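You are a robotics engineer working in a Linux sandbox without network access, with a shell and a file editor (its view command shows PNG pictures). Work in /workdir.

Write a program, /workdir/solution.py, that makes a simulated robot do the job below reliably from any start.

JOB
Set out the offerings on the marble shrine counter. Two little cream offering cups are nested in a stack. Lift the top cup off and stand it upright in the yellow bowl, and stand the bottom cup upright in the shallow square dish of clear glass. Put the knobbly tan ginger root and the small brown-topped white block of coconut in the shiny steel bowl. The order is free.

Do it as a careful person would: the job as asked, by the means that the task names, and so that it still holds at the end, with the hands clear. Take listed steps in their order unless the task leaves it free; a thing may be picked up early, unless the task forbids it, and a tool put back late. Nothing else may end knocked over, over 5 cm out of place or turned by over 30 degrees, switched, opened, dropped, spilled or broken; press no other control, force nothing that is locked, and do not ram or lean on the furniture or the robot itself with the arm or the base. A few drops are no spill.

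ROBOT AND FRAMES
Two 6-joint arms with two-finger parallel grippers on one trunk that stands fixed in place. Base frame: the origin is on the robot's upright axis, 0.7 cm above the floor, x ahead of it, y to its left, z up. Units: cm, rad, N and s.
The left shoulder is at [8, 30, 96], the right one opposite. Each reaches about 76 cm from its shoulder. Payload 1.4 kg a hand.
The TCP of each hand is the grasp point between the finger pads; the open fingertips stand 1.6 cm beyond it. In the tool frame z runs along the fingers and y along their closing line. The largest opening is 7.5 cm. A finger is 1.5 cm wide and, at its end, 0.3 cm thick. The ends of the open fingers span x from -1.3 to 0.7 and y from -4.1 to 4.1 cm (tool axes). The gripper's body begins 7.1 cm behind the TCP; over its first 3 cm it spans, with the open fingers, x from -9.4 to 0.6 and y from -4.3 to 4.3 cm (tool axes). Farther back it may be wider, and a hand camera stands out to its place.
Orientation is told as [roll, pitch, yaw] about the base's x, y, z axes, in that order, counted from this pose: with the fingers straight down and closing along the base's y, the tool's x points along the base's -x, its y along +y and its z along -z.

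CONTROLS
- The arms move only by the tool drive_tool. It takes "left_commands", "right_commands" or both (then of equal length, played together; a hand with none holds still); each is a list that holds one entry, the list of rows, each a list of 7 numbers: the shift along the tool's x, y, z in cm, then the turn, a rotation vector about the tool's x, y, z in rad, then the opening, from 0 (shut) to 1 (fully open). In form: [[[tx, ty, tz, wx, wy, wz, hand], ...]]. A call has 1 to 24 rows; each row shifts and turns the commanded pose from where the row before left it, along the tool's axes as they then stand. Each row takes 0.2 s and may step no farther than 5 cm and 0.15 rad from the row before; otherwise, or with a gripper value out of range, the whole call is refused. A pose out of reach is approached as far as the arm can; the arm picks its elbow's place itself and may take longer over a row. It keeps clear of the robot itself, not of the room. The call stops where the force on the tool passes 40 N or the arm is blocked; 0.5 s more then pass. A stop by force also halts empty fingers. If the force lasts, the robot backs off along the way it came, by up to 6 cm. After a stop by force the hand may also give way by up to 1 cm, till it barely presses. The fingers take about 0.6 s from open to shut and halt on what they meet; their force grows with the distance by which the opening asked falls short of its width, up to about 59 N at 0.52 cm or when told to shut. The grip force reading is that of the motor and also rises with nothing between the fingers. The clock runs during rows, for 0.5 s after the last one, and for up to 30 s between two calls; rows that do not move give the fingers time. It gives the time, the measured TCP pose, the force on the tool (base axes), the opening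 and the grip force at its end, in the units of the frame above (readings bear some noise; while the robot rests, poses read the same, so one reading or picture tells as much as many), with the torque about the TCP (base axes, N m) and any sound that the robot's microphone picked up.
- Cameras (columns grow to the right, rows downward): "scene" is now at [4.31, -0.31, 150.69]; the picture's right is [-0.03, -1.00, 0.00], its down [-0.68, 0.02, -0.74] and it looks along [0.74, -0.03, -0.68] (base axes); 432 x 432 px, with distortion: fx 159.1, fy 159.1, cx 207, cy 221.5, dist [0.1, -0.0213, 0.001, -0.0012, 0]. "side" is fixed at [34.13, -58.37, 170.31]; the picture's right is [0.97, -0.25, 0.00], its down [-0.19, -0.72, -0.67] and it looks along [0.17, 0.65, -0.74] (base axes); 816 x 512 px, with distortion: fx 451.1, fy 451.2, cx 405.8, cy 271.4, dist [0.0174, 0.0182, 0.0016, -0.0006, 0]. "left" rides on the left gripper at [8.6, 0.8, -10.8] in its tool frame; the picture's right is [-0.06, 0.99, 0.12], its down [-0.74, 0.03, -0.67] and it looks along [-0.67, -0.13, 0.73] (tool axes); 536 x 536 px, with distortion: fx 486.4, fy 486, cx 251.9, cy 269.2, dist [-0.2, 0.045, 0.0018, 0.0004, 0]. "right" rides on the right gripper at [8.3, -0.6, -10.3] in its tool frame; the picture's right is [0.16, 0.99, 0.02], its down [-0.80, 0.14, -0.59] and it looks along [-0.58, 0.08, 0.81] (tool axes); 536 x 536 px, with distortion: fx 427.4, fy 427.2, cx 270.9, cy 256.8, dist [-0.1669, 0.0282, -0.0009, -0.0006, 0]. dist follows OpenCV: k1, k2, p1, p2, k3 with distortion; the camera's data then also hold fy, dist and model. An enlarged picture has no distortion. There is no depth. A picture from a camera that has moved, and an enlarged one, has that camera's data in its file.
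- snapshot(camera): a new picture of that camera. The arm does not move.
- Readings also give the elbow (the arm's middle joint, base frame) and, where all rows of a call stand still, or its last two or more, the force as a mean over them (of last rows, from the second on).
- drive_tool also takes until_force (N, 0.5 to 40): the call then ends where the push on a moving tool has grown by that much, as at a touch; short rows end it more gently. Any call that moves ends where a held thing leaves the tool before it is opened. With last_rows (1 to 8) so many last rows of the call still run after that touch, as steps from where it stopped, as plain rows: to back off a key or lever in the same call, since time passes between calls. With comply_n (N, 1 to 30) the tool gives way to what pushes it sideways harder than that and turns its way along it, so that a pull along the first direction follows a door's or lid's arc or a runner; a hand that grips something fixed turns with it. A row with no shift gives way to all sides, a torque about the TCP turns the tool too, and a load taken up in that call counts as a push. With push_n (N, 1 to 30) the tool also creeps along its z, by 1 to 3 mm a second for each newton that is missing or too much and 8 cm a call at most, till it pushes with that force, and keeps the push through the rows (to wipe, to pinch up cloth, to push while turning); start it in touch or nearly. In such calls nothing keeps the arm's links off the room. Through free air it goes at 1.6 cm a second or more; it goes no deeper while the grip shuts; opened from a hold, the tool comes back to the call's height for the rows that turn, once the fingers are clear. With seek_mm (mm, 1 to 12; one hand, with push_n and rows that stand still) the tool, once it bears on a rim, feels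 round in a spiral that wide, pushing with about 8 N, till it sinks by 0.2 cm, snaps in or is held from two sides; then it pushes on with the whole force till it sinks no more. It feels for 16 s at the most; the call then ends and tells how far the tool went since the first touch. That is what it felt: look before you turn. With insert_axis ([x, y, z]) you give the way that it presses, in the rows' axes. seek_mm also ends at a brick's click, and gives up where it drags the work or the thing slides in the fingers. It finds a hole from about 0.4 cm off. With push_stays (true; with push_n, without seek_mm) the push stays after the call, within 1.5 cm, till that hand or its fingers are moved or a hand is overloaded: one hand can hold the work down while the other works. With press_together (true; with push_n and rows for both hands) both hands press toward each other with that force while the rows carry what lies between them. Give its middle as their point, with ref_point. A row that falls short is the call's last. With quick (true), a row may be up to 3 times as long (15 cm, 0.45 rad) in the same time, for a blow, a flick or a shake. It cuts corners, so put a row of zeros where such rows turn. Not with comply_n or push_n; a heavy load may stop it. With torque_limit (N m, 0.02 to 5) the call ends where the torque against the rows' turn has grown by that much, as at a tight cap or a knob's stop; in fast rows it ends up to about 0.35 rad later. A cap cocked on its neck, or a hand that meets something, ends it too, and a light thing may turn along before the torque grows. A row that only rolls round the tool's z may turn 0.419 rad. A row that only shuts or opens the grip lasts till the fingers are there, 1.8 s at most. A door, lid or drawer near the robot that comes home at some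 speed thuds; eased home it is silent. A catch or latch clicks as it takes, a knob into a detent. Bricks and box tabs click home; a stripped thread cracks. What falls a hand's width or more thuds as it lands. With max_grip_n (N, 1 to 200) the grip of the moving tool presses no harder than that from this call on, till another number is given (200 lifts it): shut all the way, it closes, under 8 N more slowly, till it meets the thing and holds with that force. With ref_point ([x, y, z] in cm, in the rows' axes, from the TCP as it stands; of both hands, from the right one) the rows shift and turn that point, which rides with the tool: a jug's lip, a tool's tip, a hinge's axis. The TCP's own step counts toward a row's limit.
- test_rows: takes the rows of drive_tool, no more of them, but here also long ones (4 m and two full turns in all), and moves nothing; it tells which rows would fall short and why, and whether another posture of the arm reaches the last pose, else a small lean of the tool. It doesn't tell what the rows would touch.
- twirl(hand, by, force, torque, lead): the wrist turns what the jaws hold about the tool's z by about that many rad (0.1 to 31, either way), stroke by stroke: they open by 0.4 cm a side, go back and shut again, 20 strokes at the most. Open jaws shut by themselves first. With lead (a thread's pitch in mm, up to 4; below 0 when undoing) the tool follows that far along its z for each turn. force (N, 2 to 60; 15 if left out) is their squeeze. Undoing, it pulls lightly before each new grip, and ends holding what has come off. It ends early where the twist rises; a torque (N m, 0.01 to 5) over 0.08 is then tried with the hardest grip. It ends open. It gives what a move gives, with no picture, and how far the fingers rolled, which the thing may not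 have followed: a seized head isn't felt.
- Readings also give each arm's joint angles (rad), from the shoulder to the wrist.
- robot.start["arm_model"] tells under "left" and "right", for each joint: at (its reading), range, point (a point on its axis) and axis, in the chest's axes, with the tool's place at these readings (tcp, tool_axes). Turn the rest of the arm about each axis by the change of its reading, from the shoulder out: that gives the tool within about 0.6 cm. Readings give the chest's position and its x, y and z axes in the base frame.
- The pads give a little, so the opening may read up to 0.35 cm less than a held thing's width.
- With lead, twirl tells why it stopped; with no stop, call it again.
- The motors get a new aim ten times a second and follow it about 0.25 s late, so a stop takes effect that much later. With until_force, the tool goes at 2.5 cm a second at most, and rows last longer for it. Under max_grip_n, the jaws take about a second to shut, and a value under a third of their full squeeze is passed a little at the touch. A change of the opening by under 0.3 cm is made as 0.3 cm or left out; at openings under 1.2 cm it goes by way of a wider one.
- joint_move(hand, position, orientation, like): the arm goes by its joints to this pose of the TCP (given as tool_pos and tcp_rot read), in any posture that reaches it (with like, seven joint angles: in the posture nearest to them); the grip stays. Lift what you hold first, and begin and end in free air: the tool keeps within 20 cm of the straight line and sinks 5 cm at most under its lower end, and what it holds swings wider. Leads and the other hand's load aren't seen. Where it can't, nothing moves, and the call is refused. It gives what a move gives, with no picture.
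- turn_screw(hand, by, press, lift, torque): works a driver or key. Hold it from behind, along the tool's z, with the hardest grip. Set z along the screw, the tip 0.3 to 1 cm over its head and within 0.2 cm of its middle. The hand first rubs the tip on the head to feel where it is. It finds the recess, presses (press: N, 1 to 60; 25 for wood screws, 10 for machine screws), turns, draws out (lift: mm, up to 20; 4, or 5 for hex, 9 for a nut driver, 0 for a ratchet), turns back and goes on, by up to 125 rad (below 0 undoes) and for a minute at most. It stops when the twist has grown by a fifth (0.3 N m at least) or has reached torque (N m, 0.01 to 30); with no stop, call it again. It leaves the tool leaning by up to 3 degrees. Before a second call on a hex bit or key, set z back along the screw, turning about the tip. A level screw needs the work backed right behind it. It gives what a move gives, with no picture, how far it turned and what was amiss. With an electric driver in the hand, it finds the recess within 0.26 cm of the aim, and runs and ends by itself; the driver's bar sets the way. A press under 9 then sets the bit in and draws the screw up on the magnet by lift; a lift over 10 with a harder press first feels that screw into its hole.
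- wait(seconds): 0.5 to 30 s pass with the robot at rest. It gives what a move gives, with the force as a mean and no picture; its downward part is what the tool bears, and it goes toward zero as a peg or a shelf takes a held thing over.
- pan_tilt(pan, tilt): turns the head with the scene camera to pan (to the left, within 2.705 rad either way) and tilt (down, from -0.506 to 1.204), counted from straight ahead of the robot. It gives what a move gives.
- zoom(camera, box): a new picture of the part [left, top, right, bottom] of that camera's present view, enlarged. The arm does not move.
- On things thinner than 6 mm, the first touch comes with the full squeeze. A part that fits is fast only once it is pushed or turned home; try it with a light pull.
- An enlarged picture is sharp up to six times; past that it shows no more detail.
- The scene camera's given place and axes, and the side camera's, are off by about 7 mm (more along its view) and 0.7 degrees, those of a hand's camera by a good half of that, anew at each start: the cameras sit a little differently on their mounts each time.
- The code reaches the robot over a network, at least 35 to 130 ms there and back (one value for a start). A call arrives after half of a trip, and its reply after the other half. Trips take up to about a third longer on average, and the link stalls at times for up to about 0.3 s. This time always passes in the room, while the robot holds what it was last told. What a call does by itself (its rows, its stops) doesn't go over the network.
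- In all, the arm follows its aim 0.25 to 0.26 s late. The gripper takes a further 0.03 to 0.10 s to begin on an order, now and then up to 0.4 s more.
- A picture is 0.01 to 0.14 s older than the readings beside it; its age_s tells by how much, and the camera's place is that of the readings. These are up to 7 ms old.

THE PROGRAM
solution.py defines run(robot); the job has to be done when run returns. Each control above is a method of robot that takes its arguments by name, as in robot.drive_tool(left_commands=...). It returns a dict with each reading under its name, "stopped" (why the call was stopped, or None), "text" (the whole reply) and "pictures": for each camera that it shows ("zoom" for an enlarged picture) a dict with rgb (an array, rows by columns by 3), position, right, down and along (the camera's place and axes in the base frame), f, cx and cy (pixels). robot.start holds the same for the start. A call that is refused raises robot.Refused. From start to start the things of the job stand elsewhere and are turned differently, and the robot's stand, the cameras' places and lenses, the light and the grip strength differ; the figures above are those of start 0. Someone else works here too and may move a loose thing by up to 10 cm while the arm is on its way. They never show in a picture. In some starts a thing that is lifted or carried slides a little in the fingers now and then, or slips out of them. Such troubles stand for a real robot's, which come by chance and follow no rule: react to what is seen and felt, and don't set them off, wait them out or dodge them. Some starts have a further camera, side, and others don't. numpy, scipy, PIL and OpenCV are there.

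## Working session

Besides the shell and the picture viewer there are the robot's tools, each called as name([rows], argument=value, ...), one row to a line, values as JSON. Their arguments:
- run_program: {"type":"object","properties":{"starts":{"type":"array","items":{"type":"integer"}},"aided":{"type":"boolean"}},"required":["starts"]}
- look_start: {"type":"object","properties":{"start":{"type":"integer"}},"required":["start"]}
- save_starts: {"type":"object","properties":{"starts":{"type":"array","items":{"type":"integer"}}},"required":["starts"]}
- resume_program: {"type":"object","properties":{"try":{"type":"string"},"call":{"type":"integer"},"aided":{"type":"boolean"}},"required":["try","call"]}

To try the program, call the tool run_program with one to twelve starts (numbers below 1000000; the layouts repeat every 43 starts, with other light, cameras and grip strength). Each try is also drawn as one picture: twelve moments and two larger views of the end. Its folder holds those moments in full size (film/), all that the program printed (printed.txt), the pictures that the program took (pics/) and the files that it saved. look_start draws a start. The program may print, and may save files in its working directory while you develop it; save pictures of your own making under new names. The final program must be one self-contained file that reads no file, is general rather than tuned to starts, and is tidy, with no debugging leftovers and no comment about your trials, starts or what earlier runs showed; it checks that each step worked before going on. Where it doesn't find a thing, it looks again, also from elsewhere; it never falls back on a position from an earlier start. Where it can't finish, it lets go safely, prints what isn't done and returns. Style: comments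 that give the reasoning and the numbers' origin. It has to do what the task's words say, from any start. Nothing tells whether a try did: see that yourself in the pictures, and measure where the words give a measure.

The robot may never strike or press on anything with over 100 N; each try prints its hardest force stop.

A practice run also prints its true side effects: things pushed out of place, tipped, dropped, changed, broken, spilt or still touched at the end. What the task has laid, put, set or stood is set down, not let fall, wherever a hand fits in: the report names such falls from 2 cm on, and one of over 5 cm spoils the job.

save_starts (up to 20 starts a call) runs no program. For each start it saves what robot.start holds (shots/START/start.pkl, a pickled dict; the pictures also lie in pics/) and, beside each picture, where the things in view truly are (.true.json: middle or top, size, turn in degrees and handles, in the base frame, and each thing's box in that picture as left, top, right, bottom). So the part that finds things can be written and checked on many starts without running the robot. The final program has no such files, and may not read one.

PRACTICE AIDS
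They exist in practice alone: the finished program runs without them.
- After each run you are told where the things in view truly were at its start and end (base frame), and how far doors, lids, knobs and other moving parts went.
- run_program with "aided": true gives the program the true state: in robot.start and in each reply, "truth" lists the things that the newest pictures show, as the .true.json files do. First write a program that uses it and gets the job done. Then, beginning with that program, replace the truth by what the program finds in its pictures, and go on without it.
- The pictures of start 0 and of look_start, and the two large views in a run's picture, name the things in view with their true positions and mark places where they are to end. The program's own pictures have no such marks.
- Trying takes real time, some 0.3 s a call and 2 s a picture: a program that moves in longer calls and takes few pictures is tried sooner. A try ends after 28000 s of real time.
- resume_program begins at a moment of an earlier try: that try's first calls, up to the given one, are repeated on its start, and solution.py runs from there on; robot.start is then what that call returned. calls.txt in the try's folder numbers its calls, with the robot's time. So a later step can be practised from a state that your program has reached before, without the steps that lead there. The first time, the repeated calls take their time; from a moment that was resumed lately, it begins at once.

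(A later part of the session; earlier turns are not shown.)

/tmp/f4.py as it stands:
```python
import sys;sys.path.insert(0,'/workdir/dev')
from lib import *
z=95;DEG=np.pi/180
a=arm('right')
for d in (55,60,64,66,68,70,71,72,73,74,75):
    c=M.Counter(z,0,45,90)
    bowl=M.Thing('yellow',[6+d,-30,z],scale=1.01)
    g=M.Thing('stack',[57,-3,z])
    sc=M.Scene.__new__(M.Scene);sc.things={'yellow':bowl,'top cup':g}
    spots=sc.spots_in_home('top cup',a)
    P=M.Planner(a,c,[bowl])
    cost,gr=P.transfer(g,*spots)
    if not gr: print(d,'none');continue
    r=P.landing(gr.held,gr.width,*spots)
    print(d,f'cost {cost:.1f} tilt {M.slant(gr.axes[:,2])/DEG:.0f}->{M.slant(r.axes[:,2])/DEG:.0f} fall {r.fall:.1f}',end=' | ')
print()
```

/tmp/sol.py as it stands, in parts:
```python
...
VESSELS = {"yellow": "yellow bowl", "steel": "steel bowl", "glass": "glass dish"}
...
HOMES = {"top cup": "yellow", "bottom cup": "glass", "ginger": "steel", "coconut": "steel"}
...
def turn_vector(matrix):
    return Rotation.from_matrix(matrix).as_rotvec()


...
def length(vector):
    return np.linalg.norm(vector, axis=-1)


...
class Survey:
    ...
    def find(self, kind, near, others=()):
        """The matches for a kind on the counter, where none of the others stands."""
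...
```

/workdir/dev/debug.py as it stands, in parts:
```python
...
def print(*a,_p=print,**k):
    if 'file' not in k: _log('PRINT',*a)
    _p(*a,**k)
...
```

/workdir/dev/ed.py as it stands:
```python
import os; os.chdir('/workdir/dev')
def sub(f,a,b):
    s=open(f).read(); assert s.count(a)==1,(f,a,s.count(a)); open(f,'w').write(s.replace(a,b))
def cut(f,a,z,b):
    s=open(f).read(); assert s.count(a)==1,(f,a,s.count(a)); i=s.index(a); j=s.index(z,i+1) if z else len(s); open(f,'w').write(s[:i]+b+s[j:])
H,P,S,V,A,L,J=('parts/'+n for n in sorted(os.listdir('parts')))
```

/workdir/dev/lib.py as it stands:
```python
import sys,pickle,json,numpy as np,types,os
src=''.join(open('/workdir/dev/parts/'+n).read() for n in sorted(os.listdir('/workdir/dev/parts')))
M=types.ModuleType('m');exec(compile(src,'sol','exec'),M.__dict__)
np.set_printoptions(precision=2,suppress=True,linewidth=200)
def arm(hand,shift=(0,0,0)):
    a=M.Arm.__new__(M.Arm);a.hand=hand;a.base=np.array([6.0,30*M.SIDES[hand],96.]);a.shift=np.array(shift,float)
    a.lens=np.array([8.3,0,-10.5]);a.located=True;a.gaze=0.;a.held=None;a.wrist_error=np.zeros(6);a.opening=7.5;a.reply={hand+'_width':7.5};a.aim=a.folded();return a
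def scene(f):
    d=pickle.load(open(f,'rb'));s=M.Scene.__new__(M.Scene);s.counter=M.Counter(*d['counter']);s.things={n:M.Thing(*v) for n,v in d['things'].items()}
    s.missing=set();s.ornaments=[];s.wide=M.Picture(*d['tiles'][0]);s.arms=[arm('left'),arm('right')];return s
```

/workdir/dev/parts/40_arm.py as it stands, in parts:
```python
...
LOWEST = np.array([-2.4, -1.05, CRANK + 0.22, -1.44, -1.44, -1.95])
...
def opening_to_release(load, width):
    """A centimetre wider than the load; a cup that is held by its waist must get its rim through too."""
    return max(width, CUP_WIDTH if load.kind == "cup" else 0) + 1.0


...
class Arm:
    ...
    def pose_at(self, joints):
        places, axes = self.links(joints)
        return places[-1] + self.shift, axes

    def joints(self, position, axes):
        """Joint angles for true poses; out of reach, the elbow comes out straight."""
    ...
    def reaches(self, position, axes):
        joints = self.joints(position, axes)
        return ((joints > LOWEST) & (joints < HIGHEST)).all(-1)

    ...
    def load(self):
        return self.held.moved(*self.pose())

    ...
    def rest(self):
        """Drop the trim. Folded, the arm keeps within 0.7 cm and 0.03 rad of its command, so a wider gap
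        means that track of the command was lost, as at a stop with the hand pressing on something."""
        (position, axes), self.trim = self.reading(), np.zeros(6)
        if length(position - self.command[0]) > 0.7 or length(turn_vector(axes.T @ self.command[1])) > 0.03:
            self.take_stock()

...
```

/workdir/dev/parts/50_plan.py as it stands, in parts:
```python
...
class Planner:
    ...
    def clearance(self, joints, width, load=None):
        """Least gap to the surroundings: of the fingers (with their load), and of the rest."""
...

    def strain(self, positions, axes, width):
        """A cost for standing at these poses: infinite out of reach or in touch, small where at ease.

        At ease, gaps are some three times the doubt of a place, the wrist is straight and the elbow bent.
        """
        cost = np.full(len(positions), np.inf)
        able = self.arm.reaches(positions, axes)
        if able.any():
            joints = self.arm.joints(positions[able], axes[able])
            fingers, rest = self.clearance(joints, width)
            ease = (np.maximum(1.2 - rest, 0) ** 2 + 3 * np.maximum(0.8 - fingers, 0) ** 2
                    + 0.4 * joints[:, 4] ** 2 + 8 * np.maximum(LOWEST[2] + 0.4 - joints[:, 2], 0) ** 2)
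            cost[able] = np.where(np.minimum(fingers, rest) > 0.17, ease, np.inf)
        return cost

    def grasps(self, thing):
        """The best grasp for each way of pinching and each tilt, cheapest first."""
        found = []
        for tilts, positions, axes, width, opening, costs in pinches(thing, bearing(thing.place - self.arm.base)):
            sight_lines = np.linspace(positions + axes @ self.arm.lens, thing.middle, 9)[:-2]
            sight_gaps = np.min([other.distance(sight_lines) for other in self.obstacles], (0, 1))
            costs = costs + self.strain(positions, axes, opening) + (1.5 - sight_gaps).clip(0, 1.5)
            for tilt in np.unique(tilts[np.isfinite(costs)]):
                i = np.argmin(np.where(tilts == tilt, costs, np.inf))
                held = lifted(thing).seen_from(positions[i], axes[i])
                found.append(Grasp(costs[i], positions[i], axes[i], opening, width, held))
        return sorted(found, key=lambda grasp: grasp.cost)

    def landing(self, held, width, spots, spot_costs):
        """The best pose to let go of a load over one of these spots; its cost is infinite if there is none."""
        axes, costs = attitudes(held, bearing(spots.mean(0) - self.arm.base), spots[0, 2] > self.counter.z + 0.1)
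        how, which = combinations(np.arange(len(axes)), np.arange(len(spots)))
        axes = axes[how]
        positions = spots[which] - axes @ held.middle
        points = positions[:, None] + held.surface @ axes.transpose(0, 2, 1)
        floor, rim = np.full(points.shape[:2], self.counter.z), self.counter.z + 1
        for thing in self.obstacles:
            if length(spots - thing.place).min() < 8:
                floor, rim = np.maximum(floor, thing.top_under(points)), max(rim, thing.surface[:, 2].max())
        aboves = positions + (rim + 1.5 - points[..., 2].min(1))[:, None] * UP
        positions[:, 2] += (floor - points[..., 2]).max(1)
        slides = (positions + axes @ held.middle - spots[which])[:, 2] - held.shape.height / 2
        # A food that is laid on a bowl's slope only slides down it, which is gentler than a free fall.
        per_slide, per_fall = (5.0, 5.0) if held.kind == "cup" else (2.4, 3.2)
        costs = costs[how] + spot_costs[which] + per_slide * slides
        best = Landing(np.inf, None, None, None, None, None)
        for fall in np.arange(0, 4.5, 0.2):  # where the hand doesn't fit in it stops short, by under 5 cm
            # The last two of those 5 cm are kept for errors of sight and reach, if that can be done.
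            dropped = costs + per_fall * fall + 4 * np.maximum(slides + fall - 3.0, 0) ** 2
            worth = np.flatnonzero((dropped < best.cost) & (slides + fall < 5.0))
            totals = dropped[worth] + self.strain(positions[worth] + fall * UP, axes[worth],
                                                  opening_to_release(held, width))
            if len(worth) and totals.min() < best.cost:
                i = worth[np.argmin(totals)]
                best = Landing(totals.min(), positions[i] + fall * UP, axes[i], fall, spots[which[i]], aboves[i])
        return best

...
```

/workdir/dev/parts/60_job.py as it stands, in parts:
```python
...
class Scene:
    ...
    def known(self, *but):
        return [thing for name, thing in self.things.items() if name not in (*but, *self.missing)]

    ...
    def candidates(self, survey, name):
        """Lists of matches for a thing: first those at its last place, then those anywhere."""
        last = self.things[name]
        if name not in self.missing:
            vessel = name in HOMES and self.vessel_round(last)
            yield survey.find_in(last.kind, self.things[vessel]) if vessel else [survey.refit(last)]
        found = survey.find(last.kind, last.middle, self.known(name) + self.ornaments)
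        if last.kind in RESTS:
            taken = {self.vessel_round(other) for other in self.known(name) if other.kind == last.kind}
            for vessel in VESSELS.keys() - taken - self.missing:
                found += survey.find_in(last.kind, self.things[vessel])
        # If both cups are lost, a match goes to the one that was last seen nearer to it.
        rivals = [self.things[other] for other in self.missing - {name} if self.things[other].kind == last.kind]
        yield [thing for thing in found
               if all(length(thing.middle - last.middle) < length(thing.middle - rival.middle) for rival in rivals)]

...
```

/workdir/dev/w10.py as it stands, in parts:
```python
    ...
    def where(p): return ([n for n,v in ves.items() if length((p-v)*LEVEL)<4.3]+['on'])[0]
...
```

```bash
cd /workdir/runs; head -5 08*start312/printed.txt 09*start312/printed.txt; grep -H STOCK */log.txt | cut -c1-160 | tail -20; cat > /tmp/g.py <<'E'
import sys,glob;sys.path.insert(0,'/workdir/dev')
from lib import *
A={h:arm(h) for h in M.SIDES};out=[]
for f in sorted(glob.glob('/workdir/runs/*/joints.pkl')):
    if int(f.split('/')[-2][:3])<60: continue
    if 'STOPPED' in open(f[:-10]+'log.txt').read() or 'was stopped' in open(f[:-10]+'log.txt').read(): continue
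    for h,n,aim,se,tr,m in pickle.load(open(f,'rb')):
        a=A[h]
        if a.pose_at(aim)[0][0]<22 and abs(a.pose_at(aim)[0][1])<20:
            p,R=a.pose_at(aim+se*M.FRICTION+tr);q,S=a.pose_at(m)
            out.append((M.length(p-q),M.length(M.turn_vector(R.T@S)),f.split('/')[-2]))
d=np.array([o[:2] for o in out]);print(len(d),np.percentile(d,[50,90,99,100],0).T*[[1],[100]])
print(sorted(out)[-12:])
E
python3 /tmp/g.py
```

```text
==> 083_start312/printed.txt <==
Moving the top cup: the bottom cup is no longer where it was.
Moving the bottom cup: no camera shows the bottom cup.
Moving the top cup: no camera shows the top cup.
Moving the bottom cup: no camera shows the bottom cup.
Moving the top cup: no camera shows the top cup.

==> 084_start312/printed.txt <==
None
time_s: 79.6
right_tool_pos: [15.75, -9.17, 101.38]
right_tcp_rot: [0.0, -1.059, 1.136]
right_ft_force: [2.2, -1.7, -0.4]

==> 085_start312/printed.txt <==
None
time_s: 10.6
right_tool_pos: [15.89, -9.01, 103.22]
right_tcp_rot: [-0.005, -1.049, 1.141]
right_ft_force: [2.4, -2.0, 3.7]

==> 086_start312/printed.txt <==
None
time_s: 65.2
right_tool_pos: [66.73, -3.9, 101.73]
right_tcp_rot: [-0.805, -0.974, 1.506]
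right_ft_force: [1.4, 0.1, 0.4]

==> 087_start312/printed.txt <==
None
time_s: 63.1
right_tool_pos: [66.71, -3.97, 101.59]
right_tcp_rot: [-0.796, -0.974, 1.499]
right_ft_force: [-5.7, -2.5, 0.1]

==> 088_start312/printed.txt <==
None
time_s: 66.2
right_tool_pos: [66.95, -3.86, 100.51]
right_tcp_rot: [-0.85, -0.984, 1.545]
right_ft_force: [3.3, 0.4, 1.2]

==> 092_start312/printed.txt <==
Moving the top cup: the load slipped out of the right hand.
Not done: the top cup isn't seen in the yellow bowl.
Not done: the bottom cup isn't seen in the glass dish.
Not done: the ginger isn't seen in the steel bowl.
Not done: the coconut isn't seen in the steel bowl.

==> 093_start312/printed.txt <==
[60.13, -10.73, 108.93] 136.4
[('offeri', [59.3, -4.4, 97.1]), ('yellow', [70.7, -7.6, 98.4]), ('offeri', [62.3, 1.5, 97.1])]
[('offeri', [59.3, -4.2, 97.1]), ('yellow', [78.6, -6.6, 98.4]), ('offeri', [62.3, 1.5, 97.1])]
[('offeri', [59.3, -4.2, 97.1]), ('yellow', [80.7, -6.4, 98.4]), ('offeri', [62.3, 1.5, 97.1])]
092_start312/log.txt: 92  136.4 STOCK right [-0.1   0.29 -0.44] []
096_start0/log.txt:305  450.0 STOCK right [-0.23  0.03 -0.6 ] []
096_start13/log.txt:298  344.9 STOCK right [-0.23  0.22 -0.49] []
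096_start53/log.txt:515  608.0 STOCK left [ 0.28 -0.26  0.66] []
096_start56/log.txt:221  275.5 STOCK right [-0.08  0.1  -0.98] []
096_start7/log.txt:314  369.7 STOCK right [-0.09  0.19 -0.79] []
097_start53/log.txt:468  525.7 STOCK right [ 0.54 -0.12  0.49] []
097_start56/log.txt:463  517.4 STOCK right [ 0.08  0.11 -0.95] []
097_start56/log.txt:464  518.3 STOCK right [-0.13  0.15 -5.36] []
097_start56/log.txt:482  552.7 STOCK right [-1.42 41.8   1.15] []
097_start56/log.txt:499  587.1 STOCK right [ 0.28 -0.07 -0.28] []
097_start7/log.txt:115  182.3 STOCK right [-0.19  0.29 -0.74] []
097_start96/log.txt: 44   77.7 STOCK right [0.05 0.16 0.26] []
103_start322/log.txt:141  190.2 STOCK left [ 0.28 -0.25  0.61] []
103_start322/log.txt:295  497.8 STOCK left [-0.27  0.47 -0.56] []
852 [[0.27 0.54 0.68 0.89]
 [1.03 1.68 2.17 2.8 ]]
[(np.float64(0.6698987849754701), np.float64(0.014748922800885925), '103_start322'), (np.float64(0.6785225602328829), np.float64(0.014362939934218943), '097_start3'), (np.float64(0.6788306702359898), np.float64(0.020496615721902475), '097_start53'), (np.float64(0.6790571552692029), np.float64(0.01914849429176525), '102_start331'), (np.float64(0.6873347686499949), np.float64(0.017708960176717695), '103_start323'), (np.float64(0.6883602276870066), np.float64(0.023247220309556033), '069_start194'), (np.float64(0.6925696574210177), np.float64(0.01611806351970957), '073_start42'), (np.float64(0.7071223694216334), np.float64(0.010977829368230418), '103_start322'), (np.float64(0.7255952850193578), np.float64(0.016773576378540433), '081_start42'), (np.float64(0.7618999363203262), np.float64(0.013915779897031601), '096_start53'), (np.float64(0.7814892191905636), np.float64(0.017562177067156442), '103_start322'), (np.float64(0.8898521161785553), np.float64(0.01405580653168757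), '080_start194')]
```

```bash
cd /workdir/dev; grep -n "> 0.7 or" parts/40_arm.py; cat > /tmp/e.py <<'E'
from ed import *
sub(A,"keeps within 0.7 cm and 0.03 rad of its command","keeps within 0.9 cm and 0.035 rad of its command")
sub(A,"> 0.7 or length(turn_vector(axes.T @ self.command[1])) > 0.03:","> 0.9 or length(turn_vector(axes.T @ self.command[1])) > 0.035:")
cut(L,'    def strain(','    def grasps(','''    def strain(self, positions, axes, *widths):
        """A cost for these poses at these openings: infinite out of reach or in touch, small where at ease.

        At ease, gaps are some three times the doubt of a place, the wrist is straight and the elbow bent.
        """
        cost = np.where(self.arm.reaches(positions, axes), 0.0, np.inf)
        for width in widths:
            if (able := np.isfinite(cost)).any():
                joints = self.arm.joints(positions[able], axes[able])
                fingers, rest = self.clearance(joints, width)
                ease = (np.maximum(1.2 - rest, 0) ** 2 + 3 * np.maximum(0.8 - fingers, 0) ** 2
                        + 0.4 * joints[:, 4] ** 2 + 8 * np.maximum(LOWEST[2] + 0.4 - joints[:, 2], 0) ** 2)
                cost[able] = np.where(np.minimum(fingers, rest) > 0.17, np.maximum(cost[able], ease), np.inf)
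        return cost

''')
sub(L,'''                                                  opening_to_release(held, width))''','''                                                  opening_to_release(held, width), width)''')
sub(J,'''        found = survey.find(last.kind, last.middle, self.known(name) + self.ornaments)
''','''        # A vessel may stand where a cup or a food is seen, for that may be in it.
        others = self.known(name, *HOMES) if name in VESSELS else self.known(name)
        found = survey.find(last.kind, last.middle, others + self.ornaments)
''')
E
PYTHONPATH=. python3 /tmp/e.py;  python3 /tmp/f4.py; python3 f3.py 66.5
```

```text
217:        if length(position - self.command[0]) > 0.7 or length(turn_vector(axes.T @ self.command[1])) > 0.03:
55 cost 0.4 tilt 42->42 fall 0.0 | 60 cost 0.7 tilt 46->46 fall 0.0 | 64 cost 2.4 tilt 54->54 fall 0.2 | 66 cost 3.8 tilt 56->56 fall 0.4 | 68 cost 6.3 tilt 62->62 fall 0.8 | 70 cost 8.3 tilt 62->65 fall 1.2 | 71 cost 9.6 tilt 60->66 fall 1.2 | 72 cost 12.1 tilt 66->69 fall 1.6 | 73 cost 14.8 tilt 64->70 fall 1.8 | 74 cost 18.3 tilt 66->72 fall 2.2 | 75 cost 22.8 tilt 66->75 fall 2.8 | 
  29 56.5 cost 2.3 (0.7) w 3.0 tilt 38->48 fall 0.0 DROP 0.8 short -1.2 el 0.28 [0.53 0.88] rim 0.7
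   9 56.7 cost 3.2 (1.3) w 3.0 tilt 48->36 fall 0.0 DROP 0.5 short 0.0 el 0.28 [0.45 1.44] rim 0.4
   4 57.9 cost 3.8 (1.8) w 3.0 tilt 50->42 fall 0.0 DROP 0.6 short -1.2 el 0.36 [0.6  1.17] rim 0.6
   7 59.3 cost 8.0 (2.7) w 5.9 tilt 38->42 fall 0.8 DROP 1.2 short -1.2 el 0.12 [0.25 1.75] rim 0.4
  13 61.1 cost 4.2 (1.2) w 3.0 tilt 42->48 fall 0.4 DROP 0.8 short -1.2 el 0.33 [0.49 0.77] rim 0.5
   0 62.3 cost 4.7 (1.7) w 3.0 tilt 50->48 fall 0.2 DROP 0.7 short -1.2 el 0.24 [0.4  0.69] rim 0.6
  18 63.1 cost 4.9 (1.4) w 3.0 tilt 36->48 fall 0.2 DROP 0.7 short -1.2 el 0.15 [0.4  0.61] rim 0.3
  21 63.8 cost 10.2 (2.9) w 5.9 tilt 50->54 fall 1.6 DROP 2.0 short -1.2 el 0.27 [0.27 1.36] rim 0.2
  17 64.1 cost 5.5 (0.8) w 3.0 tilt 34->51 fall 0.2 DROP 0.8 short -1.2 el 0.08 [0.25 0.47] rim 0.1
  19 64.2 cost 5.3 (0.7) w 3.0 tilt 34->51 fall 0.2 DROP 0.8 short -1.2 el 0.10 [0.25 0.47] rim 0.1
  23 64.4 cost 10.1 (2.6) w 5.9 tilt 40->54 fall 1.4 DROP 1.9 short -1.2 el 0.18 [0.18 1.19] rim -0.1
   6 64.5 cost 5.6 (0.8) w 3.0 tilt 46->51 fall 0.4 DROP 0.8 short -1.2 el 0.08 [0.25 0.49] rim 0.2
  10 64.6 cost 5.4 (0.7) w 3.0 tilt 34->51 fall 0.2 DROP 0.8 short -1.2 el 0.09 [0.25 0.47] rim 0.1
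  11 64.7 cost 10.3 (2.9) w 5.9 tilt 46->54 fall 1.4 DROP 1.8 short -1.2 el 0.15 [0.2 1.2] rim 0.0
   5 64.7 cost 8.0 (1.9) w 3.0 tilt 48->54 fall 0.6 DROP 1.0 short -1.2 el 0.02 [0.2  0.41] rim 0.0
  26 65.1 cost 6.2 (0.8) w 3.0 tilt 36->54 fall 0.4 DROP 1.1 short -1.2 el 0.18 [0.2  0.38] rim -0.0
  28 66.2 cost 7.2 (1.0) w 3.0 tilt 36->54 fall 0.4 DROP 1.1 short -1.2 el 0.02 [0.2  0.38] rim -0.0
  30 66.6 cost 7.2 (0.7) w 3.0 tilt 52->57 fall 1.0 DROP 1.4 short -1.2 el 0.15 [0.25 0.43] rim 0.1
   3 67.9 cost 9.2 (0.7) w 3.0 tilt 46->54 fall 0.8 DROP 2.7 short 2.2 el 0.06 [0.2  2.35] rim 0.0
  16 69.2 cost 11.6 (2.6) w 3.0 tilt 50->57 fall 1.2 DROP 3.0 short 2.2 el 0.19 [0.2  2.34] rim 0.2
  22 69.3 cost 9.8 (0.8) w 3.0 tilt 58->60 fall 1.4 DROP 3.1 short 2.2 el 0.29 [0.2  1.54] rim 0.0
```

```bash
cd /workdir/dev; ls; ls parts old; cat build.sh; wc -l parts/*.py
```

```text
build.sh
chk.py
crop.py
debug.py
dr.py
e.py
e1.py
e2.py
e3.py
ed.py
ev0.pkl
ev1.pkl
exp.py
f2.py
f3.py
g.py
held.sh
kin.py
lg.sh
lib.py
m.png
m2.png
mont.py
mov.py
o0.txt
o1.txt
old
out.txt
ov.py
parts
path.py
pt.py
reg.pkl
rg.py
rs.py
sl.py
t1.py
t10.py
t11.py
t12.py
t13.py
t14.py
t15.py
t16.py
t17.py
t18.py
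t19.py
t2.py
t3.py
t4.py
t5.py
t6.py
t7.py
t8.py
t9.py
tab.py
unused.py
util.py
v1.py
v10.py
v11.py
v12.py
v13.py
v14.py
v2.py
v3.py
v4.py
v5.py
v6.py
v7.py
v8.py
v9.py
w1.py
w10.py
w11.py
w12.py
w2.py
w3.py
w4.py
w5.py
w6.py
w7.py
w8.py
w9.py
x1.py
x10.py
x11.py
x12.py
x13.py
x14.py
x15.py
x16.py
x17.py
x18.py
x19.py
x2.py
x20.py
x3.py
x5.py
x6.py
x7.py
x8.py
x9.py
old:
parts1
parts_run010
parts_run015
parts_run020
parts_run035
parts_run042
parts_run054
parts_run068
parts_run072
parts_run077
solution_072.py
solution_082.py
solution_099.py

parts:
00_head.py
10_picture.py
20_shapes.py
30_survey.py
40_arm.py
50_plan.py
60_job.py
#!/bin/sh
cd /workdir/dev
if [ "$1" = final ]; then cat parts/*.py > ../solution.py; else cat parts/*.py debug.py $1 > ../solution.py; fi
python3 -m py_compile ../solution.py && wc -l ../solution.py; rm -rf ../__pycache__
    99 parts/00_head.py
   118 parts/10_picture.py
   280 parts/20_shapes.py
   268 parts/30_survey.py
   335 parts/40_arm.py
   256 parts/50_plan.py
   581 parts/60_job.py
  1937 total
```

```bash
cd /workdir/dev; cat parts/00_head.py parts/60_job.py
```

```text
"""Set out the offerings on the shrine counter.

The head camera finds the counter, and the things on it by fitting the outlines of simple solids.
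The arms' readings are off by more than the pinch of a nested cup allows, so each hand finds its
true pose by matching the marble's veins in its own camera with those that the head saw. One thing
at a time is then pinched, carried and set down, with a look from the hand before each step. After
each move the head looks over the counter again, and what isn't seen in its vessel is fetched anew.
A bowl at the very end of the arms' reach is first drawn a little nearer, within its allowed 5 cm.

Lengths are in cm, angles in rad and places in the base frame, unless told otherwise.
"""
import contextlib
import copy
import functools
import itertools
from collections import namedtuple

import cv2
import numpy as np
from scipy import ndimage
from scipy.optimize import least_squares
from scipy.spatial.transform import Rotation

UP = np.array([0.0, 0.0, 1.0])
LEVEL = np.array([1.0, 1.0, 0.0])
DEGREE = np.pi / 180

VESSELS = {"yellow": "yellow bowl", "steel": "steel bowl", "glass": "glass dish"}
BOWLS = ("yellow", "steel")
FOODS = ("ginger", "coconut")
# In the order of work: the ginger goes before the coconut, which fits into the room that is left.
HOMES = {"top cup": "yellow", "bottom cup": "glass", "ginger": "steel", "coconut": "steel"}
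SLAB = 3.0  # thickness of the marble, cm
SPAN = 70.0  # the arms reach no farther than this along the counter, either way
SURROUND = 14.0  # the head looks this much farther, for a hand at a thing comes that near to its neighbours


class Setback(Exception):
    """A step didn't work; the job looks again and tries anew."""


def turn(vector):
    """Rotation matrix (or matrices) of a rotation vector."""
    return Rotation.from_rotvec(vector).as_matrix()


def turn_vector(matrix):
    return Rotation.from_matrix(matrix).as_rotvec()


def heading(angle):
    """Level unit vector(s) at this angle from the base's x."""
    return np.stack([np.cos(angle), np.sin(angle), np.zeros_like(angle)], -1)


def bearing(vector):
    return np.arctan2(vector[..., 1], vector[..., 0])


def slant(direction):
    """Angle of unit vector(s) from straight down."""
    return np.arccos(np.clip(-direction[..., 2], -1, 1))


def length(vector):
    return np.linalg.norm(vector, axis=-1)


def unit(vector):
    return vector / np.maximum(length(vector), 1e-9)[..., None]


def combinations(*values):
    """Every combination of these values, as one flat array for each."""
    return [grid.ravel() for grid in np.meshgrid(*values, indexing="ij")]


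def blur(image, sigma):
    return cv2.GaussianBlur(image, (0, 0), sigma)


def grow(mask, pixels):
    """The mask widened by so many pixels."""
    return cv2.distanceTransform((~mask).astype(np.uint8), cv2.DIST_L2, 3) <= pixels


def peaks(image, count=5):
    """Rows and columns of the highest peaks of an image, down to half the highest."""
    tops = np.argwhere((image == ndimage.maximum_filter(image, 9)) & (image > max(0.5 * image.max(), 0.05)))
    return sorted(map(tuple, tops), key=lambda top: -image[top])[:count]


def sample(image, uv):
    """Bilinear values of an image at pixel places of any shape; 0 outside it."""
    flat = np.nan_to_num(uv).reshape(-1, uv.shape[-2], 2).clip(-9e3, 9e3).astype(np.float32)
    values = cv2.remap(image, flat, None, cv2.INTER_LINEAR)
    return values.reshape(uv.shape[:-1] + image.shape[2:])


# ------------------------------------------------------------------- the job

TRIES = 12  # moves for each thing: a cup that slips and topples takes up to four, and may do so again
HALT = 7.0  # the cost of setting a thing down on the way: that of a cup that is let go 1.4 cm too high
# A hand reaches a bowl's floor up to about 65 cm from its arm's swivel. From there it stops ever shorter,
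# and past FAR its load would fall 2 cm or so; a bowl that stands farther off is therefore drawn nearer.
FAR = {"yellow": 71.5, "steel": 66.5}  # a cup hangs lower below the fingers than a food does
# A bowl has to end within 5 cm of where it first stood. The pinch shifts it by up to a centimetre more than
# it is drawn, what is put in nudges it by up to half of one, and the head sees its shift to about 0.2 cm.
DRAW, ASTRAY_EMPTY, ASTRAY_FILLED = 3.3, 4.3, 4.7


class Scene:
    """What stands where on the counter, as the head camera last saw it."""

    def __init__(self, robot, arms):
        self.robot, self.arms = robot, arms
        self.wide = Picture.of(robot.snapshot(camera="scene")["pictures"]["scene"])
        # One picture gives no distances: the top is first taken to be as high as the shoulders,
        # and then moved along the sight lines till the two bowls come out at their size.
        z, eye = arms[0].base[2], self.wide.position[2]
        yaw = counter_heading(self.wide, bearing(self.wide.axes[:, 2]), z)
        self.counter = find_counter([self.wide], yaw, z, 3, arms)
        pictures = self.enlargements()
        survey = Survey(pictures, self.counter, arms)
        bowls = [survey.find(kind, self.counter.middle) for kind in BOWLS]
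        scale = np.mean([max(found, key=lambda bowl: bowl.score).scale for found in bowls if found] or [1.0])
        self.counter = find_counter(pictures, yaw, eye - (eye - z) / scale, 8, arms)
        # While the cups are nested, "top cup" stands for the stack and there is no "bottom cup".
        self.things = {kind: Thing(kind, self.counter.middle) for kind in (*VESSELS, *FOODS)}
        self.things["top cup"] = Thing("stack", self.counter.middle)
        self.missing = set(self.things)  # those whose place isn't known, or that are in a hand
        self.origins = {}  # where each was first seen
        self.ornaments, self.chart, self.first = [], None, None
        self.review(pictures)

    def enlargements(self, middles=np.linspace(-SPAN, SPAN, 6), reach=SURROUND + 1):
        """Enlarged pictures of the stretches of the counter that lie within `reach` cm of these middles."""
        counter, pictures = self.counter, []
        for along in middles:
            corners = [counter.leftward * (along + aside) + counter.inward * depth + counter.z * UP
                       for aside in (-reach, reach) for depth in (counter.front - 6, counter.back + 8)]
            uv = self.wide.project(np.array(corners)).clip(0, self.wide.rgb.shape[1::-1])
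            if np.ptp(uv, axis=0).min() > 12:
                box = np.r_[uv.min(0), uv.max(0)].astype(int).tolist()
                pictures.append(Picture.of(self.robot.zoom(camera="scene", box=box)["pictures"]["zoom"]))
        return pictures

    def known(self, *but):
        return [thing for name, thing in self.things.items() if name not in (*but, *self.missing)]

    def vessel_round(self, thing):
        """The name of the vessel that a thing is in, or None."""
        for name in VESSELS.keys() - self.missing:
            vessel = self.things[name]
            if vessel.shape.radii(vessel.inward(thing.middle)) < vessel.shape.top[-2, 0] - 1:
                return name
        return None

    def is_home(self, name):
        if name not in self.things or name not in HOMES or name in self.missing:
            return False
        return self.vessel_round(self.things[name]) == HOMES[name] and (name in FOODS or self.things[name].upright)

    def review(self, pictures=None, handled=None):
        """Look over the whole counter, with the arms out of the way, and find everything anew.

        A thing that was `handled` but not delivered may now rest in another way, so it is searched for afresh.
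        """
        survey = Survey(pictures or self.enlargements(), self.counter, self.arms, self.first)
        self.first = self.first or survey
        # The best known go first, so that a lost cup isn't taken for its twin.
        order = sorted(self.things, key=lambda name: 0.5 if name == handled else name in self.missing)
        self.missing |= {handled} - {None}
        if "top cup" in self.missing and "bottom cup" in self.things:
            self.check_nesting(survey)
        for name in order:
            if name in self.things:
                self.seek(survey, name)
        self.ornaments = survey.ornaments(self.known())
        self.chart = survey.chart(self.known())

    def glance(self, place, sought=None, but=None):
        """Look past the arm at what stands about a place, for someone may have moved it. Is `sought` seen?"""
        survey = Survey(self.enlargements([place @ self.counter.leftward], 24), self.counter, self.arms, self.first)
        seen = {}
        for name, thing in self.things.items():
            watched = name not in (but, *self.missing) and not self.is_home(name) and survey.edges.shows(thing)
            # The arm's shadow weakens an outline, so here three quarters of the usual score will do.
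            if name == sought or watched and survey.refit(thing).score < 0.75:
                seen[name] = self.seek(survey, name)
                if name in self.missing:
                    raise Setback(f"the {VESSELS.get(name, name)} is no longer where it was")
        return seen.get(sought)

    def check_nesting(self, survey):
        """A top cup that is lost may have dropped back into the other, or have taken it along."""
        def fitted(kind, thing):
            return survey.refit(Thing(kind, thing.place, thing.axes, thing.scale))

        cup = self.things["bottom cup"]
        stacks = [fitted("stack", cup)]
        if max(stacks[0].score, fitted("cup", cup).score) < 1:
            stacks = survey.find("stack", cup.middle, self.known("bottom cup") + self.ornaments)
        stacks = [stack for stack in stacks if stack.score > max(1, fitted("cup", stack).score)]
        if stacks:
            del self.things["bottom cup"]
            self.things["top cup"] = max(stacks, key=lambda stack: stack.score)
            self.missing -= {"top cup", "bottom cup"}

    def candidates(self, survey, name):
        """Lists of matches for a thing: first those at its last place, then those anywhere."""
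        last = self.things[name]
        if name not in self.missing:
            vessel = name in HOMES and self.vessel_round(last)
            yield survey.find_in(last.kind, self.things[vessel]) if vessel else [survey.refit(last)]
        # A vessel may stand where a cup or a food is seen, for that may be in it.
        others = self.known(name, *HOMES) if name in VESSELS else self.known(name)
        found = survey.find(last.kind, last.middle, others + self.ornaments)
        if last.kind in RESTS:
            taken = {self.vessel_round(other) for other in self.known(name) if other.kind == last.kind}
            for vessel in VESSELS.keys() - taken - self.missing:
                found += survey.find_in(last.kind, self.things[vessel])
        # If both cups are lost, a match goes to the one that was last seen nearer to it.
        rivals = [self.things[other] for other in self.missing - {name} if self.things[other].kind == last.kind]
        yield [thing for thing in found
               if all(length(thing.middle - last.middle) < length(thing.middle - rival.middle) for rival in rivals)]

    def seek(self, survey, name):
        """Find a thing anew, and tell whether it is seen. If not, it is missing, unless its place is hidden.

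        A score of 1 is enough for a match, and one of 1.1 to look no farther.
        """
        last, found = self.things[name], []

        def merit(thing):  # a match as and where the thing was counts for more than a stray one
            expected = thing.upright == last.upright and length(thing.middle - last.middle) < 2
            return thing.score + 0.25 * (expected and name not in self.missing) - 0.1 * (not thing.upright)

        for matches in self.candidates(survey, name):
            found += matches
            if any(thing.score > 1.1 for thing in found):
                break
        best = max(found, key=merit, default=None)
        # A bowl's wall may hide what is behind it, and a food that was let go in it; a cup in it must show.
        excused = (name not in self.missing and not (last.kind == "cup" and self.vessel_round(last))
                   and not survey.edges.shows(last, self.known(name)))
        if best and (best.score > 1.1 if excused else merit(best) > 1):
            self.things[name] = best
            self.origins.setdefault(name, best.place)
            self.missing.discard(name)
            return True
        if not excused:
            self.missing.add(name)
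        return False

    def spots_in_home(self, name, arm):
        """Places for a thing on its vessel's floor, and what each costs."""
        home = self.things[HOMES[name]]
        way = bearing(home.place - arm.base)
        if name in FOODS:  # to one side, so that both lie on the floor; in a far bowl, on the near slope
            short, aside = combinations((-1.2, 0, 1.2, 2.2, 3.0, 3.6, 4.2), (-1.6, 0, 1.6))
            costs = 0.05 * short ** 2 + 1.2 * ((aside == 0) & (short < 2))
        else:
            room = home.shape.top[1, 0] * home.scale - SHAPES["cup"].wall[0, 0]
            short, aside = combinations(np.array([-0.5, -0.25, 0, 0.25, 0.5, 0.75, 0.95]) * room, [0.0])
            costs = 3 * (short / room) ** 2
        spots = (home.at_height(home.shape.floor) - short[:, None] * heading(way)
                 + aside[:, None] * heading(way + np.pi / 2))
        return spots, costs

    def reach_to(self, places):
        return np.min([length((places - arm.base - arm.shift) * LEVEL) for arm in self.arms], 0)

    def astray(self, name):
        return length(self.things[name].place - self.origins[name])

    def spots_for_bowl(self, name, step):
        """The best places for a bowl `step` cm from its origin, and what each costs.

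        They are to be near and roomy, with a free way to them from wherever it stands by now.
        """
        bowl = self.things[name]
        spots = self.origins[name] + step * heading(np.radians(np.arange(0, 360, 15)))
        drum = np.vstack([bowl.rim() - below * UP for below in (0, 2.5, 5)])
        swept = drum + np.linspace(0, spots - bowl.place, 9)[:, :, None]
        gaps = np.min([other.distance(swept) for other in self.known(name) + self.ornaments], (0, 3))
        free = gaps.min(0) > np.minimum(gaps[0] - 0.1, 0.5)
        costs = 2 * self.reach_to(spots) + np.maximum(3 - gaps[-1], 0) ** 2 + np.maximum(2 - gaps.min(0), 0) ** 2
        best = [i for i in np.argsort(costs) if free[i]][:6]
        return spots[best], costs[best]

    def worth_drawing(self, name):
        """Whether a vessel is a bowl that stands too far off, and can come notably nearer."""
        reach = self.reach_to(self.things[name].place)
        return reach > FAR.get(name, np.inf) and any(
            self.reach_to(spot) < reach - 1.5 for spot in self.spots_for_bowl(name, DRAW)[0][:1])

    def free_spots(self, arms, near):
        """Bare places on the counter, in the head's view, that these arms reach well, and what each costs."""
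< truncated lines 300-401 >
...ng), grasp.width):
                raise Setback(f"the fingers missed the {name}")
            if thing.kind != "stack" or self.holds_top_cup(arm, thing):
                break
        return thing

    def holds_top_cup(self, arm, stack):
        """Are the shut fingertips seen well below the top rim, yet not past the other, 1.2 cm below it?

        The arm may tremble by half a centimetre while the fingers move. The tips' last millimetre is rounded off.
        """
        position, axes = arm.pose()
        picture = arm.photo().moved(position, axes)
        seen = Edges(picture, ~picture.valid).fit(stack, (0.25, 0.25, 0.3), (0.03, 0.03, 0), soft=5)
        return 0.7 < (seen.at_height(4.8) - position - axes @ CORNER)[2] < 1.3

    def part_cups(self, arm):
        """Nested cups cling, and jam anew if they tilt. So the top one rises in three small stages, till its
        foot is at the other's rim, and halts at each till the other is seen to stand on the counter."""
        (position, axes), lower = arm.pose(), self.scene.things["bottom cup"]
        for rise in (0.8, 1.6, 2.5):
            for _ in range(8):
                arm.settle(arm.nearest(position + rise * UP, axes), 0.2, 4)
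                arm.pause(2.5)
                picture = arm.photo().moved(*arm.pose())
                edges = Edges(picture, ~picture.valid)
                seen = max((edges.fit(lower.moved(height * UP), (0.25, 0.25, 0.1), (0.04, 0.04, 0), soft=4)
                            for height in np.arange(0, rise + 0.1, 0.4)), key=lambda cup: cup.score)
                # A cup that hangs askew, or has slid aside, matches no better than the veins do.
                plain = seen.score > 0.38
                # A clinging cup has risen with the hand; the fit's errors grow as the camera rises.
                clings = plain and seen.middle[2] > lower.middle[2] + 0.22 + 0.13 * rise
                if plain and not clings and seen.axes[2, 2] > np.cos(2 * rise * DEGREE):
                    break
            if clings or arm.pose()[0][2] < position[2] + rise - 0.6:  # a hand that lags so far proves nothing
                arm.settle(arm.nearest(position, axes), 0.2, 2)
                arm.release()
                raise Setback("the cups don't come apart")

    def landing(self, arm, spots):
        landing = self.planner(arm).landing(arm.held, arm.width(), *spots)
        if landing.position is None:
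            raise Setback(f"the {arm.hand} hand can't set its load down there")
        return landing

    def bring_home(self, arm, name):
        """Carry the load over its vessel, checking from before it and from above that it is still there."""
        scene, home = self.scene, HOMES[name]
        last_seen = np.full(3, np.inf)
        for rise in (1, 3, 5, 7):  # from higher up, the load hides less of the vessel
            landing, vessel = self.landing(arm, scene.spots_in_home(name, arm)), scene.things[home]
            self.planner(arm).go_to_see(landing.above + rise * UP, landing.axes, 11)
            seen = self.confirm(arm, home) or scene.glance(vessel.place, home)
            if not seen or length(scene.things[home].place - vessel.place) > 1.5:
                continue
            # From above, little of the vessel may be in view; then a second look from here decides.
            unmoved, last_seen = length(scene.things[home].place - last_seen) < 1, scene.things[home].place
            self.planner(arm).go(arm.nearest(landing.above, landing.axes))
            if self.confirm(arm, home, 0.25) or unmoved:
                return self.set_down(arm, name, self.landing(arm, scene.spots_in_home(name, arm)))
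        raise Setback(f"the {VESSELS[home]} is no longer where it was")

    def put_on_counter(self, arm, name, spots):
        landing = self.landing(arm, spots)
        self.planner(arm).go(arm.nearest(landing.above + UP, landing.axes))
        arm.look(self.scene.chart)
        self.set_down(arm, name, self.landing(arm, spots))

    def set_down(self, arm, name, landing):
        """Lower the load, let go and rise.

        A cup is lowered till it is felt to stand. The bowls are light and tip if their wall is pressed, so
        a food, or a cup whose stand the hand can't reach, is taken to its place by sight alone.
        """
        arm.settle(arm.nearest(landing.position + 1.2 * UP, landing.axes), 0.2, 2)
        free_trim = arm.trim
        if name in FOODS or landing.fall > 0.5:
            arm.settle(arm.nearest(landing.position + 0.1 * UP, landing.axes), 0.2, 2)
        else:
            arm.touch_down(landing.position, landing.axes, 0.3 if landing.fall else 1.5)
        self.scene.things[name] = arm.load().levelled(landing.spot[2])
        self.scene.missing.discard(name)
        self.taken.discard(name)
        arm.release()
        arm.trim = free_trim  # what it gained in touch would make the hand leave too low, and hook the rim
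        way_up = np.linspace(arm.pose()[0], landing.above + 1.5 * UP, 4)[1:]
        arm.follow([arm.nearest(place, landing.axes) for place in way_up], pace=1.2)

    def plan(self, name):
        """The grasp and the arm for a thing, and the spots on the counter if it is to halt there first."""
        scene, thing = self.scene, self.scene.things[name]
        first, last = (min(self.arms, key=lambda arm: length(end.place - arm.base))
                       for end in (thing, scene.things[HOMES[name]]))

        def option(arm, start, halt=None, surcharge=0.0):
            cost, grasp = self.planner(arm, name).transfer(start, *(halt or scene.spots_in_home(name, arm)))
            return cost + surcharge, grasp, arm, halt

        if name in FOODS or thing.upright:
            options = [option(arm, thing) for arm in self.arms]
            if min(cost for cost, *_ in options) > HALT:
                # The arm that is nearer to the thing may pass it to the one that is nearer to its vessel.
                halt, load = scene.free_spots({first, last}, thing.place), lifted(thing)
                onward = option(last, load.moved(halt[0][0] - load.underside))[0]
                if thing.kind == "stack":  # it has to come off in any case, to free the bottom cup
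                    onward = min(onward, 99)
                options.append(option(first, thing, halt, onward + HALT))
        else:  # near its shoulder and the counter's edge, a hand can tilt most either way to stand a cup up
            options = [option(arm, thing, scene.free_spots([arm], arm.base), HALT * (arm is not last))
                       for arm in self.arms]
        _, grasp, arm, halt = min(options, key=lambda plan: plan[0])
        if not grasp:
            raise Setback(f"there is no way to take the {name}")
        return grasp, arm, halt

    def move(self, name):
        """Take a thing home, or a step toward it, and see from the head how that went."""
        grasp, arm, halt = self.plan(name)
        scene, delivered = self.scene, False
        try:
            self.pick(arm, name, grasp, halt or scene.spots_in_home(name, arm))
            if halt:
                self.put_on_counter(arm, name, halt)
            else:
                self.bring_home(arm, name)
                delivered = True
        except self.troubles as trouble:
            print(f"Moving the {name}: {trouble}.")
            if name in scene.missing:  # the search for it begins under the hand
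                scene.things[name] = scene.things[name].moved(arm.pose()[0] - scene.things[name].middle)
            self.back_off(arm, name)
        self.fold(arm)
        scene.review(handled=None if delivered else name)

    def draw_bowl(self, name):
        """Bring a bowl to a spot before its origin, and closer to that if it is then seen too far astray."""
        for share in (1, 0.7, 0.4, 0.4):
            self.move_bowl(name, self.scene.spots_for_bowl(name, share * DRAW))
            if name not in self.drawn or self.scene.astray(name) < ASTRAY_EMPTY:
                break

    def move_bowl(self, name, spots):
        """Take a bowl by its rim to one of these spots, and see from the head how that went."""
        def option(arm):
            return *self.planner(arm, name).haul(self.scene.things[name], *spots), arm

        _, poses, arm = min(map(option, self.arms), key=lambda plan: plan[0])
        if not poses:
            raise Setback("no hand gets at its rim")
        try:
            arm.opening = RIM_OPENING
            for back in (15, 6):  # from the first it can point down at the marble; the second is a last check
                self.planner(arm).go_to_see(poses[0][0] + 4 * UP, poses[0][1], back)
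                bowl = self.sight(arm, name, 0.35)
            self.scene.glance(bowl.place, but=name)
            poses = option(arm)[1]  # only now is the hand's error known
            if not poses:
                raise Setback(f"the {arm.hand} hand doesn't get at its rim")
            self.drawn.add(name)
            self.haul(arm, poses)
        except self.troubles as trouble:
            print(f"Moving the {VESSELS[name]}: {trouble}.")
            self.back_off(arm, name)
        self.fold(arm)
        self.scene.review()

    def haul(self, arm, poses):
        """Pinch a bowl's rim at the first of these poses, and take it through the others a centimetre up."""
        position, axes = poses[0]
        self.planner(arm).go(arm.nearest(position + 4 * up_the_pads(axes), axes))
        arm.settle(arm.nearest(position, axes), 0.25, 3)
        try:
            arm.grip(0)
            if not 0.1 < arm.width() < 2:  # the wall and its curve keep the pads about half a centimetre apart
                raise Setback("the fingers missed its rim")
            sag = (arm.pose()[0] - position) * UP  # the arm gives as it takes the weight, and so grips deeper
            arm.follow([arm.nearest(place + sag + UP, axes) for place, axes in poses], pace=0.7)
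            # Untrimmed, for a hand that presses the bowl down would jerk it as the fingers open.
            arm.follow([arm.nearest(poses[-1][0] + sag, poses[-1][1])], pace=0.7)
        finally:
            arm.release(RIM_OPENING)
            position, axes = arm.pose()
            arm.follow([arm.nearest(position + rise * up_the_pads(axes), axes) for rise in (2, 4)], pace=1.2)

    def back_off(self, arm, name):
        """Leave a step that failed: set the load down on bare marble, and rise over all that is loose."""
        for _ in range(2):
            if arm.held:
                with contextlib.suppress(*self.troubles):
                    self.put_on_counter(arm, name, self.scene.free_spots([arm], arm.pose()[0]))
        with contextlib.suppress(*self.troubles):
            if arm.held:
                arm.release()
            position, axes = arm.pose()
            rise = max(self.scene.counter.z + 11 - position[2], 0)
            arm.follow([arm.nearest(position + share * rise * UP, axes) for share in (0.3, 0.6, 1)], 1.5)

    def fold(self, arm):
        """Bring an arm out of the head's view and the other arm's way."""
        for _ in range(3):
            with contextlib.suppress(*self.troubles):
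                self.planner(arm).go(arm.folded())
                break
            self.back_off(arm, None)
        arm.rest()

    def search(self, names):
        """Look again for things that aren't seen: from the head, then all round from each hand."""
        scene = self.scene
        scene.review()
        for arm in self.arms:
            for aside in (-50, 0, 50):  # a hand's camera spans 60 degrees
                if names & scene.missing:
                    survey = self.hand_survey(arm, scene.counter.yaw + SIDES[arm.hand] * aside * DEGREE)
                    for name in names & scene.missing:
                        scene.seek(survey, name)
            self.fold(arm)
        if lost := sorted(VESSELS.get(name, name) for name in names & scene.missing):
            raise Setback(f"no camera shows the {' or the '.join(lost)}")

    def hand_survey(self, arm, yaw):
        """The counter as a hand sees it toward this heading, from a height that clears all but the pagodas."""
        counter = self.scene.counter
        post = arm.base * LEVEL + 33 * counter.inward + (counter.z + 18) * UP
        arm.opening = FULL_OPENING
        self.planner(arm).go(arm.nearest(post, orientation(yaw, 30 * DEGREE)))
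        edges = arm.look(self.scene.chart)
        grazing = slant(unit(edges.picture.rays(edges.picture.pixels()))) > 62 * DEGREE
        edges.picture.valid = ~grow(edges.hidden | grazing, 6)
        return Survey([edges.picture], counter, [other for other in self.arms if other is not arm])

    def deliver(self, tries):
        """Move whatever isn't set down at home, the least tried first, so that one can make room for another."""
        scene = self.scene
        while ready := [name for name in HOMES if name in scene.things and tries[name] < TRIES
                        and (name in self.taken or not scene.is_home(name))]:
            name = min(ready, key=tries.get)
            home = HOMES[name]
            try:
                if lost := {name, home} & scene.missing:
                    self.search(lost)
                elif tries[home] < TRIES // 3 and scene.worth_drawing(home):
                    self.draw_bowl(name := home)
                else:
                    self.move(name)
                tries[name] += 1
            except self.troubles as trouble:
                print(f"Moving the {VESSELS.get(name, name)}: {trouble}.")
                tries[name] += TRIES // 3  # nothing was moved, so a fourth such try would tell nothing new
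                for arm in self.arms:
                    self.fold(arm)
                scene.review()

    def strays(self):
        return [name for name in sorted(self.drawn) if self.scene.astray(name) > ASTRAY_FILLED]

    def work(self):
        tries = dict.fromkeys([*HOMES, *VESSELS], 0)
        self.deliver(tries)
        for name in self.strays():
            with contextlib.suppress(*self.troubles):
                self.draw_bowl(name)
            self.deliver(tries)  # in case that upset what is in it
        for name, home in HOMES.items():
            if not self.scene.is_home(name):
                how = "lying" if name in FOODS else "upright"
                print(f"Not done: the {name} isn't seen {how} in the {VESSELS[home]}.")
            elif name in self.taken:
                print(f"Not done as asked: the {name} fell into the {VESSELS[home]}, and wasn't set down.")
        for name in self.strays():
            print(f"Not done as asked: the {VESSELS[name]} is {self.scene.astray(name):.0f} cm from its place.")


def run(robot):
    try:
        job = Job(robot)
    except (Setback, robot.Refused) as trouble:
        print(f"Nothing is done, for the counter couldn't be looked over: {trouble}.")
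    else:
        job.work()
```

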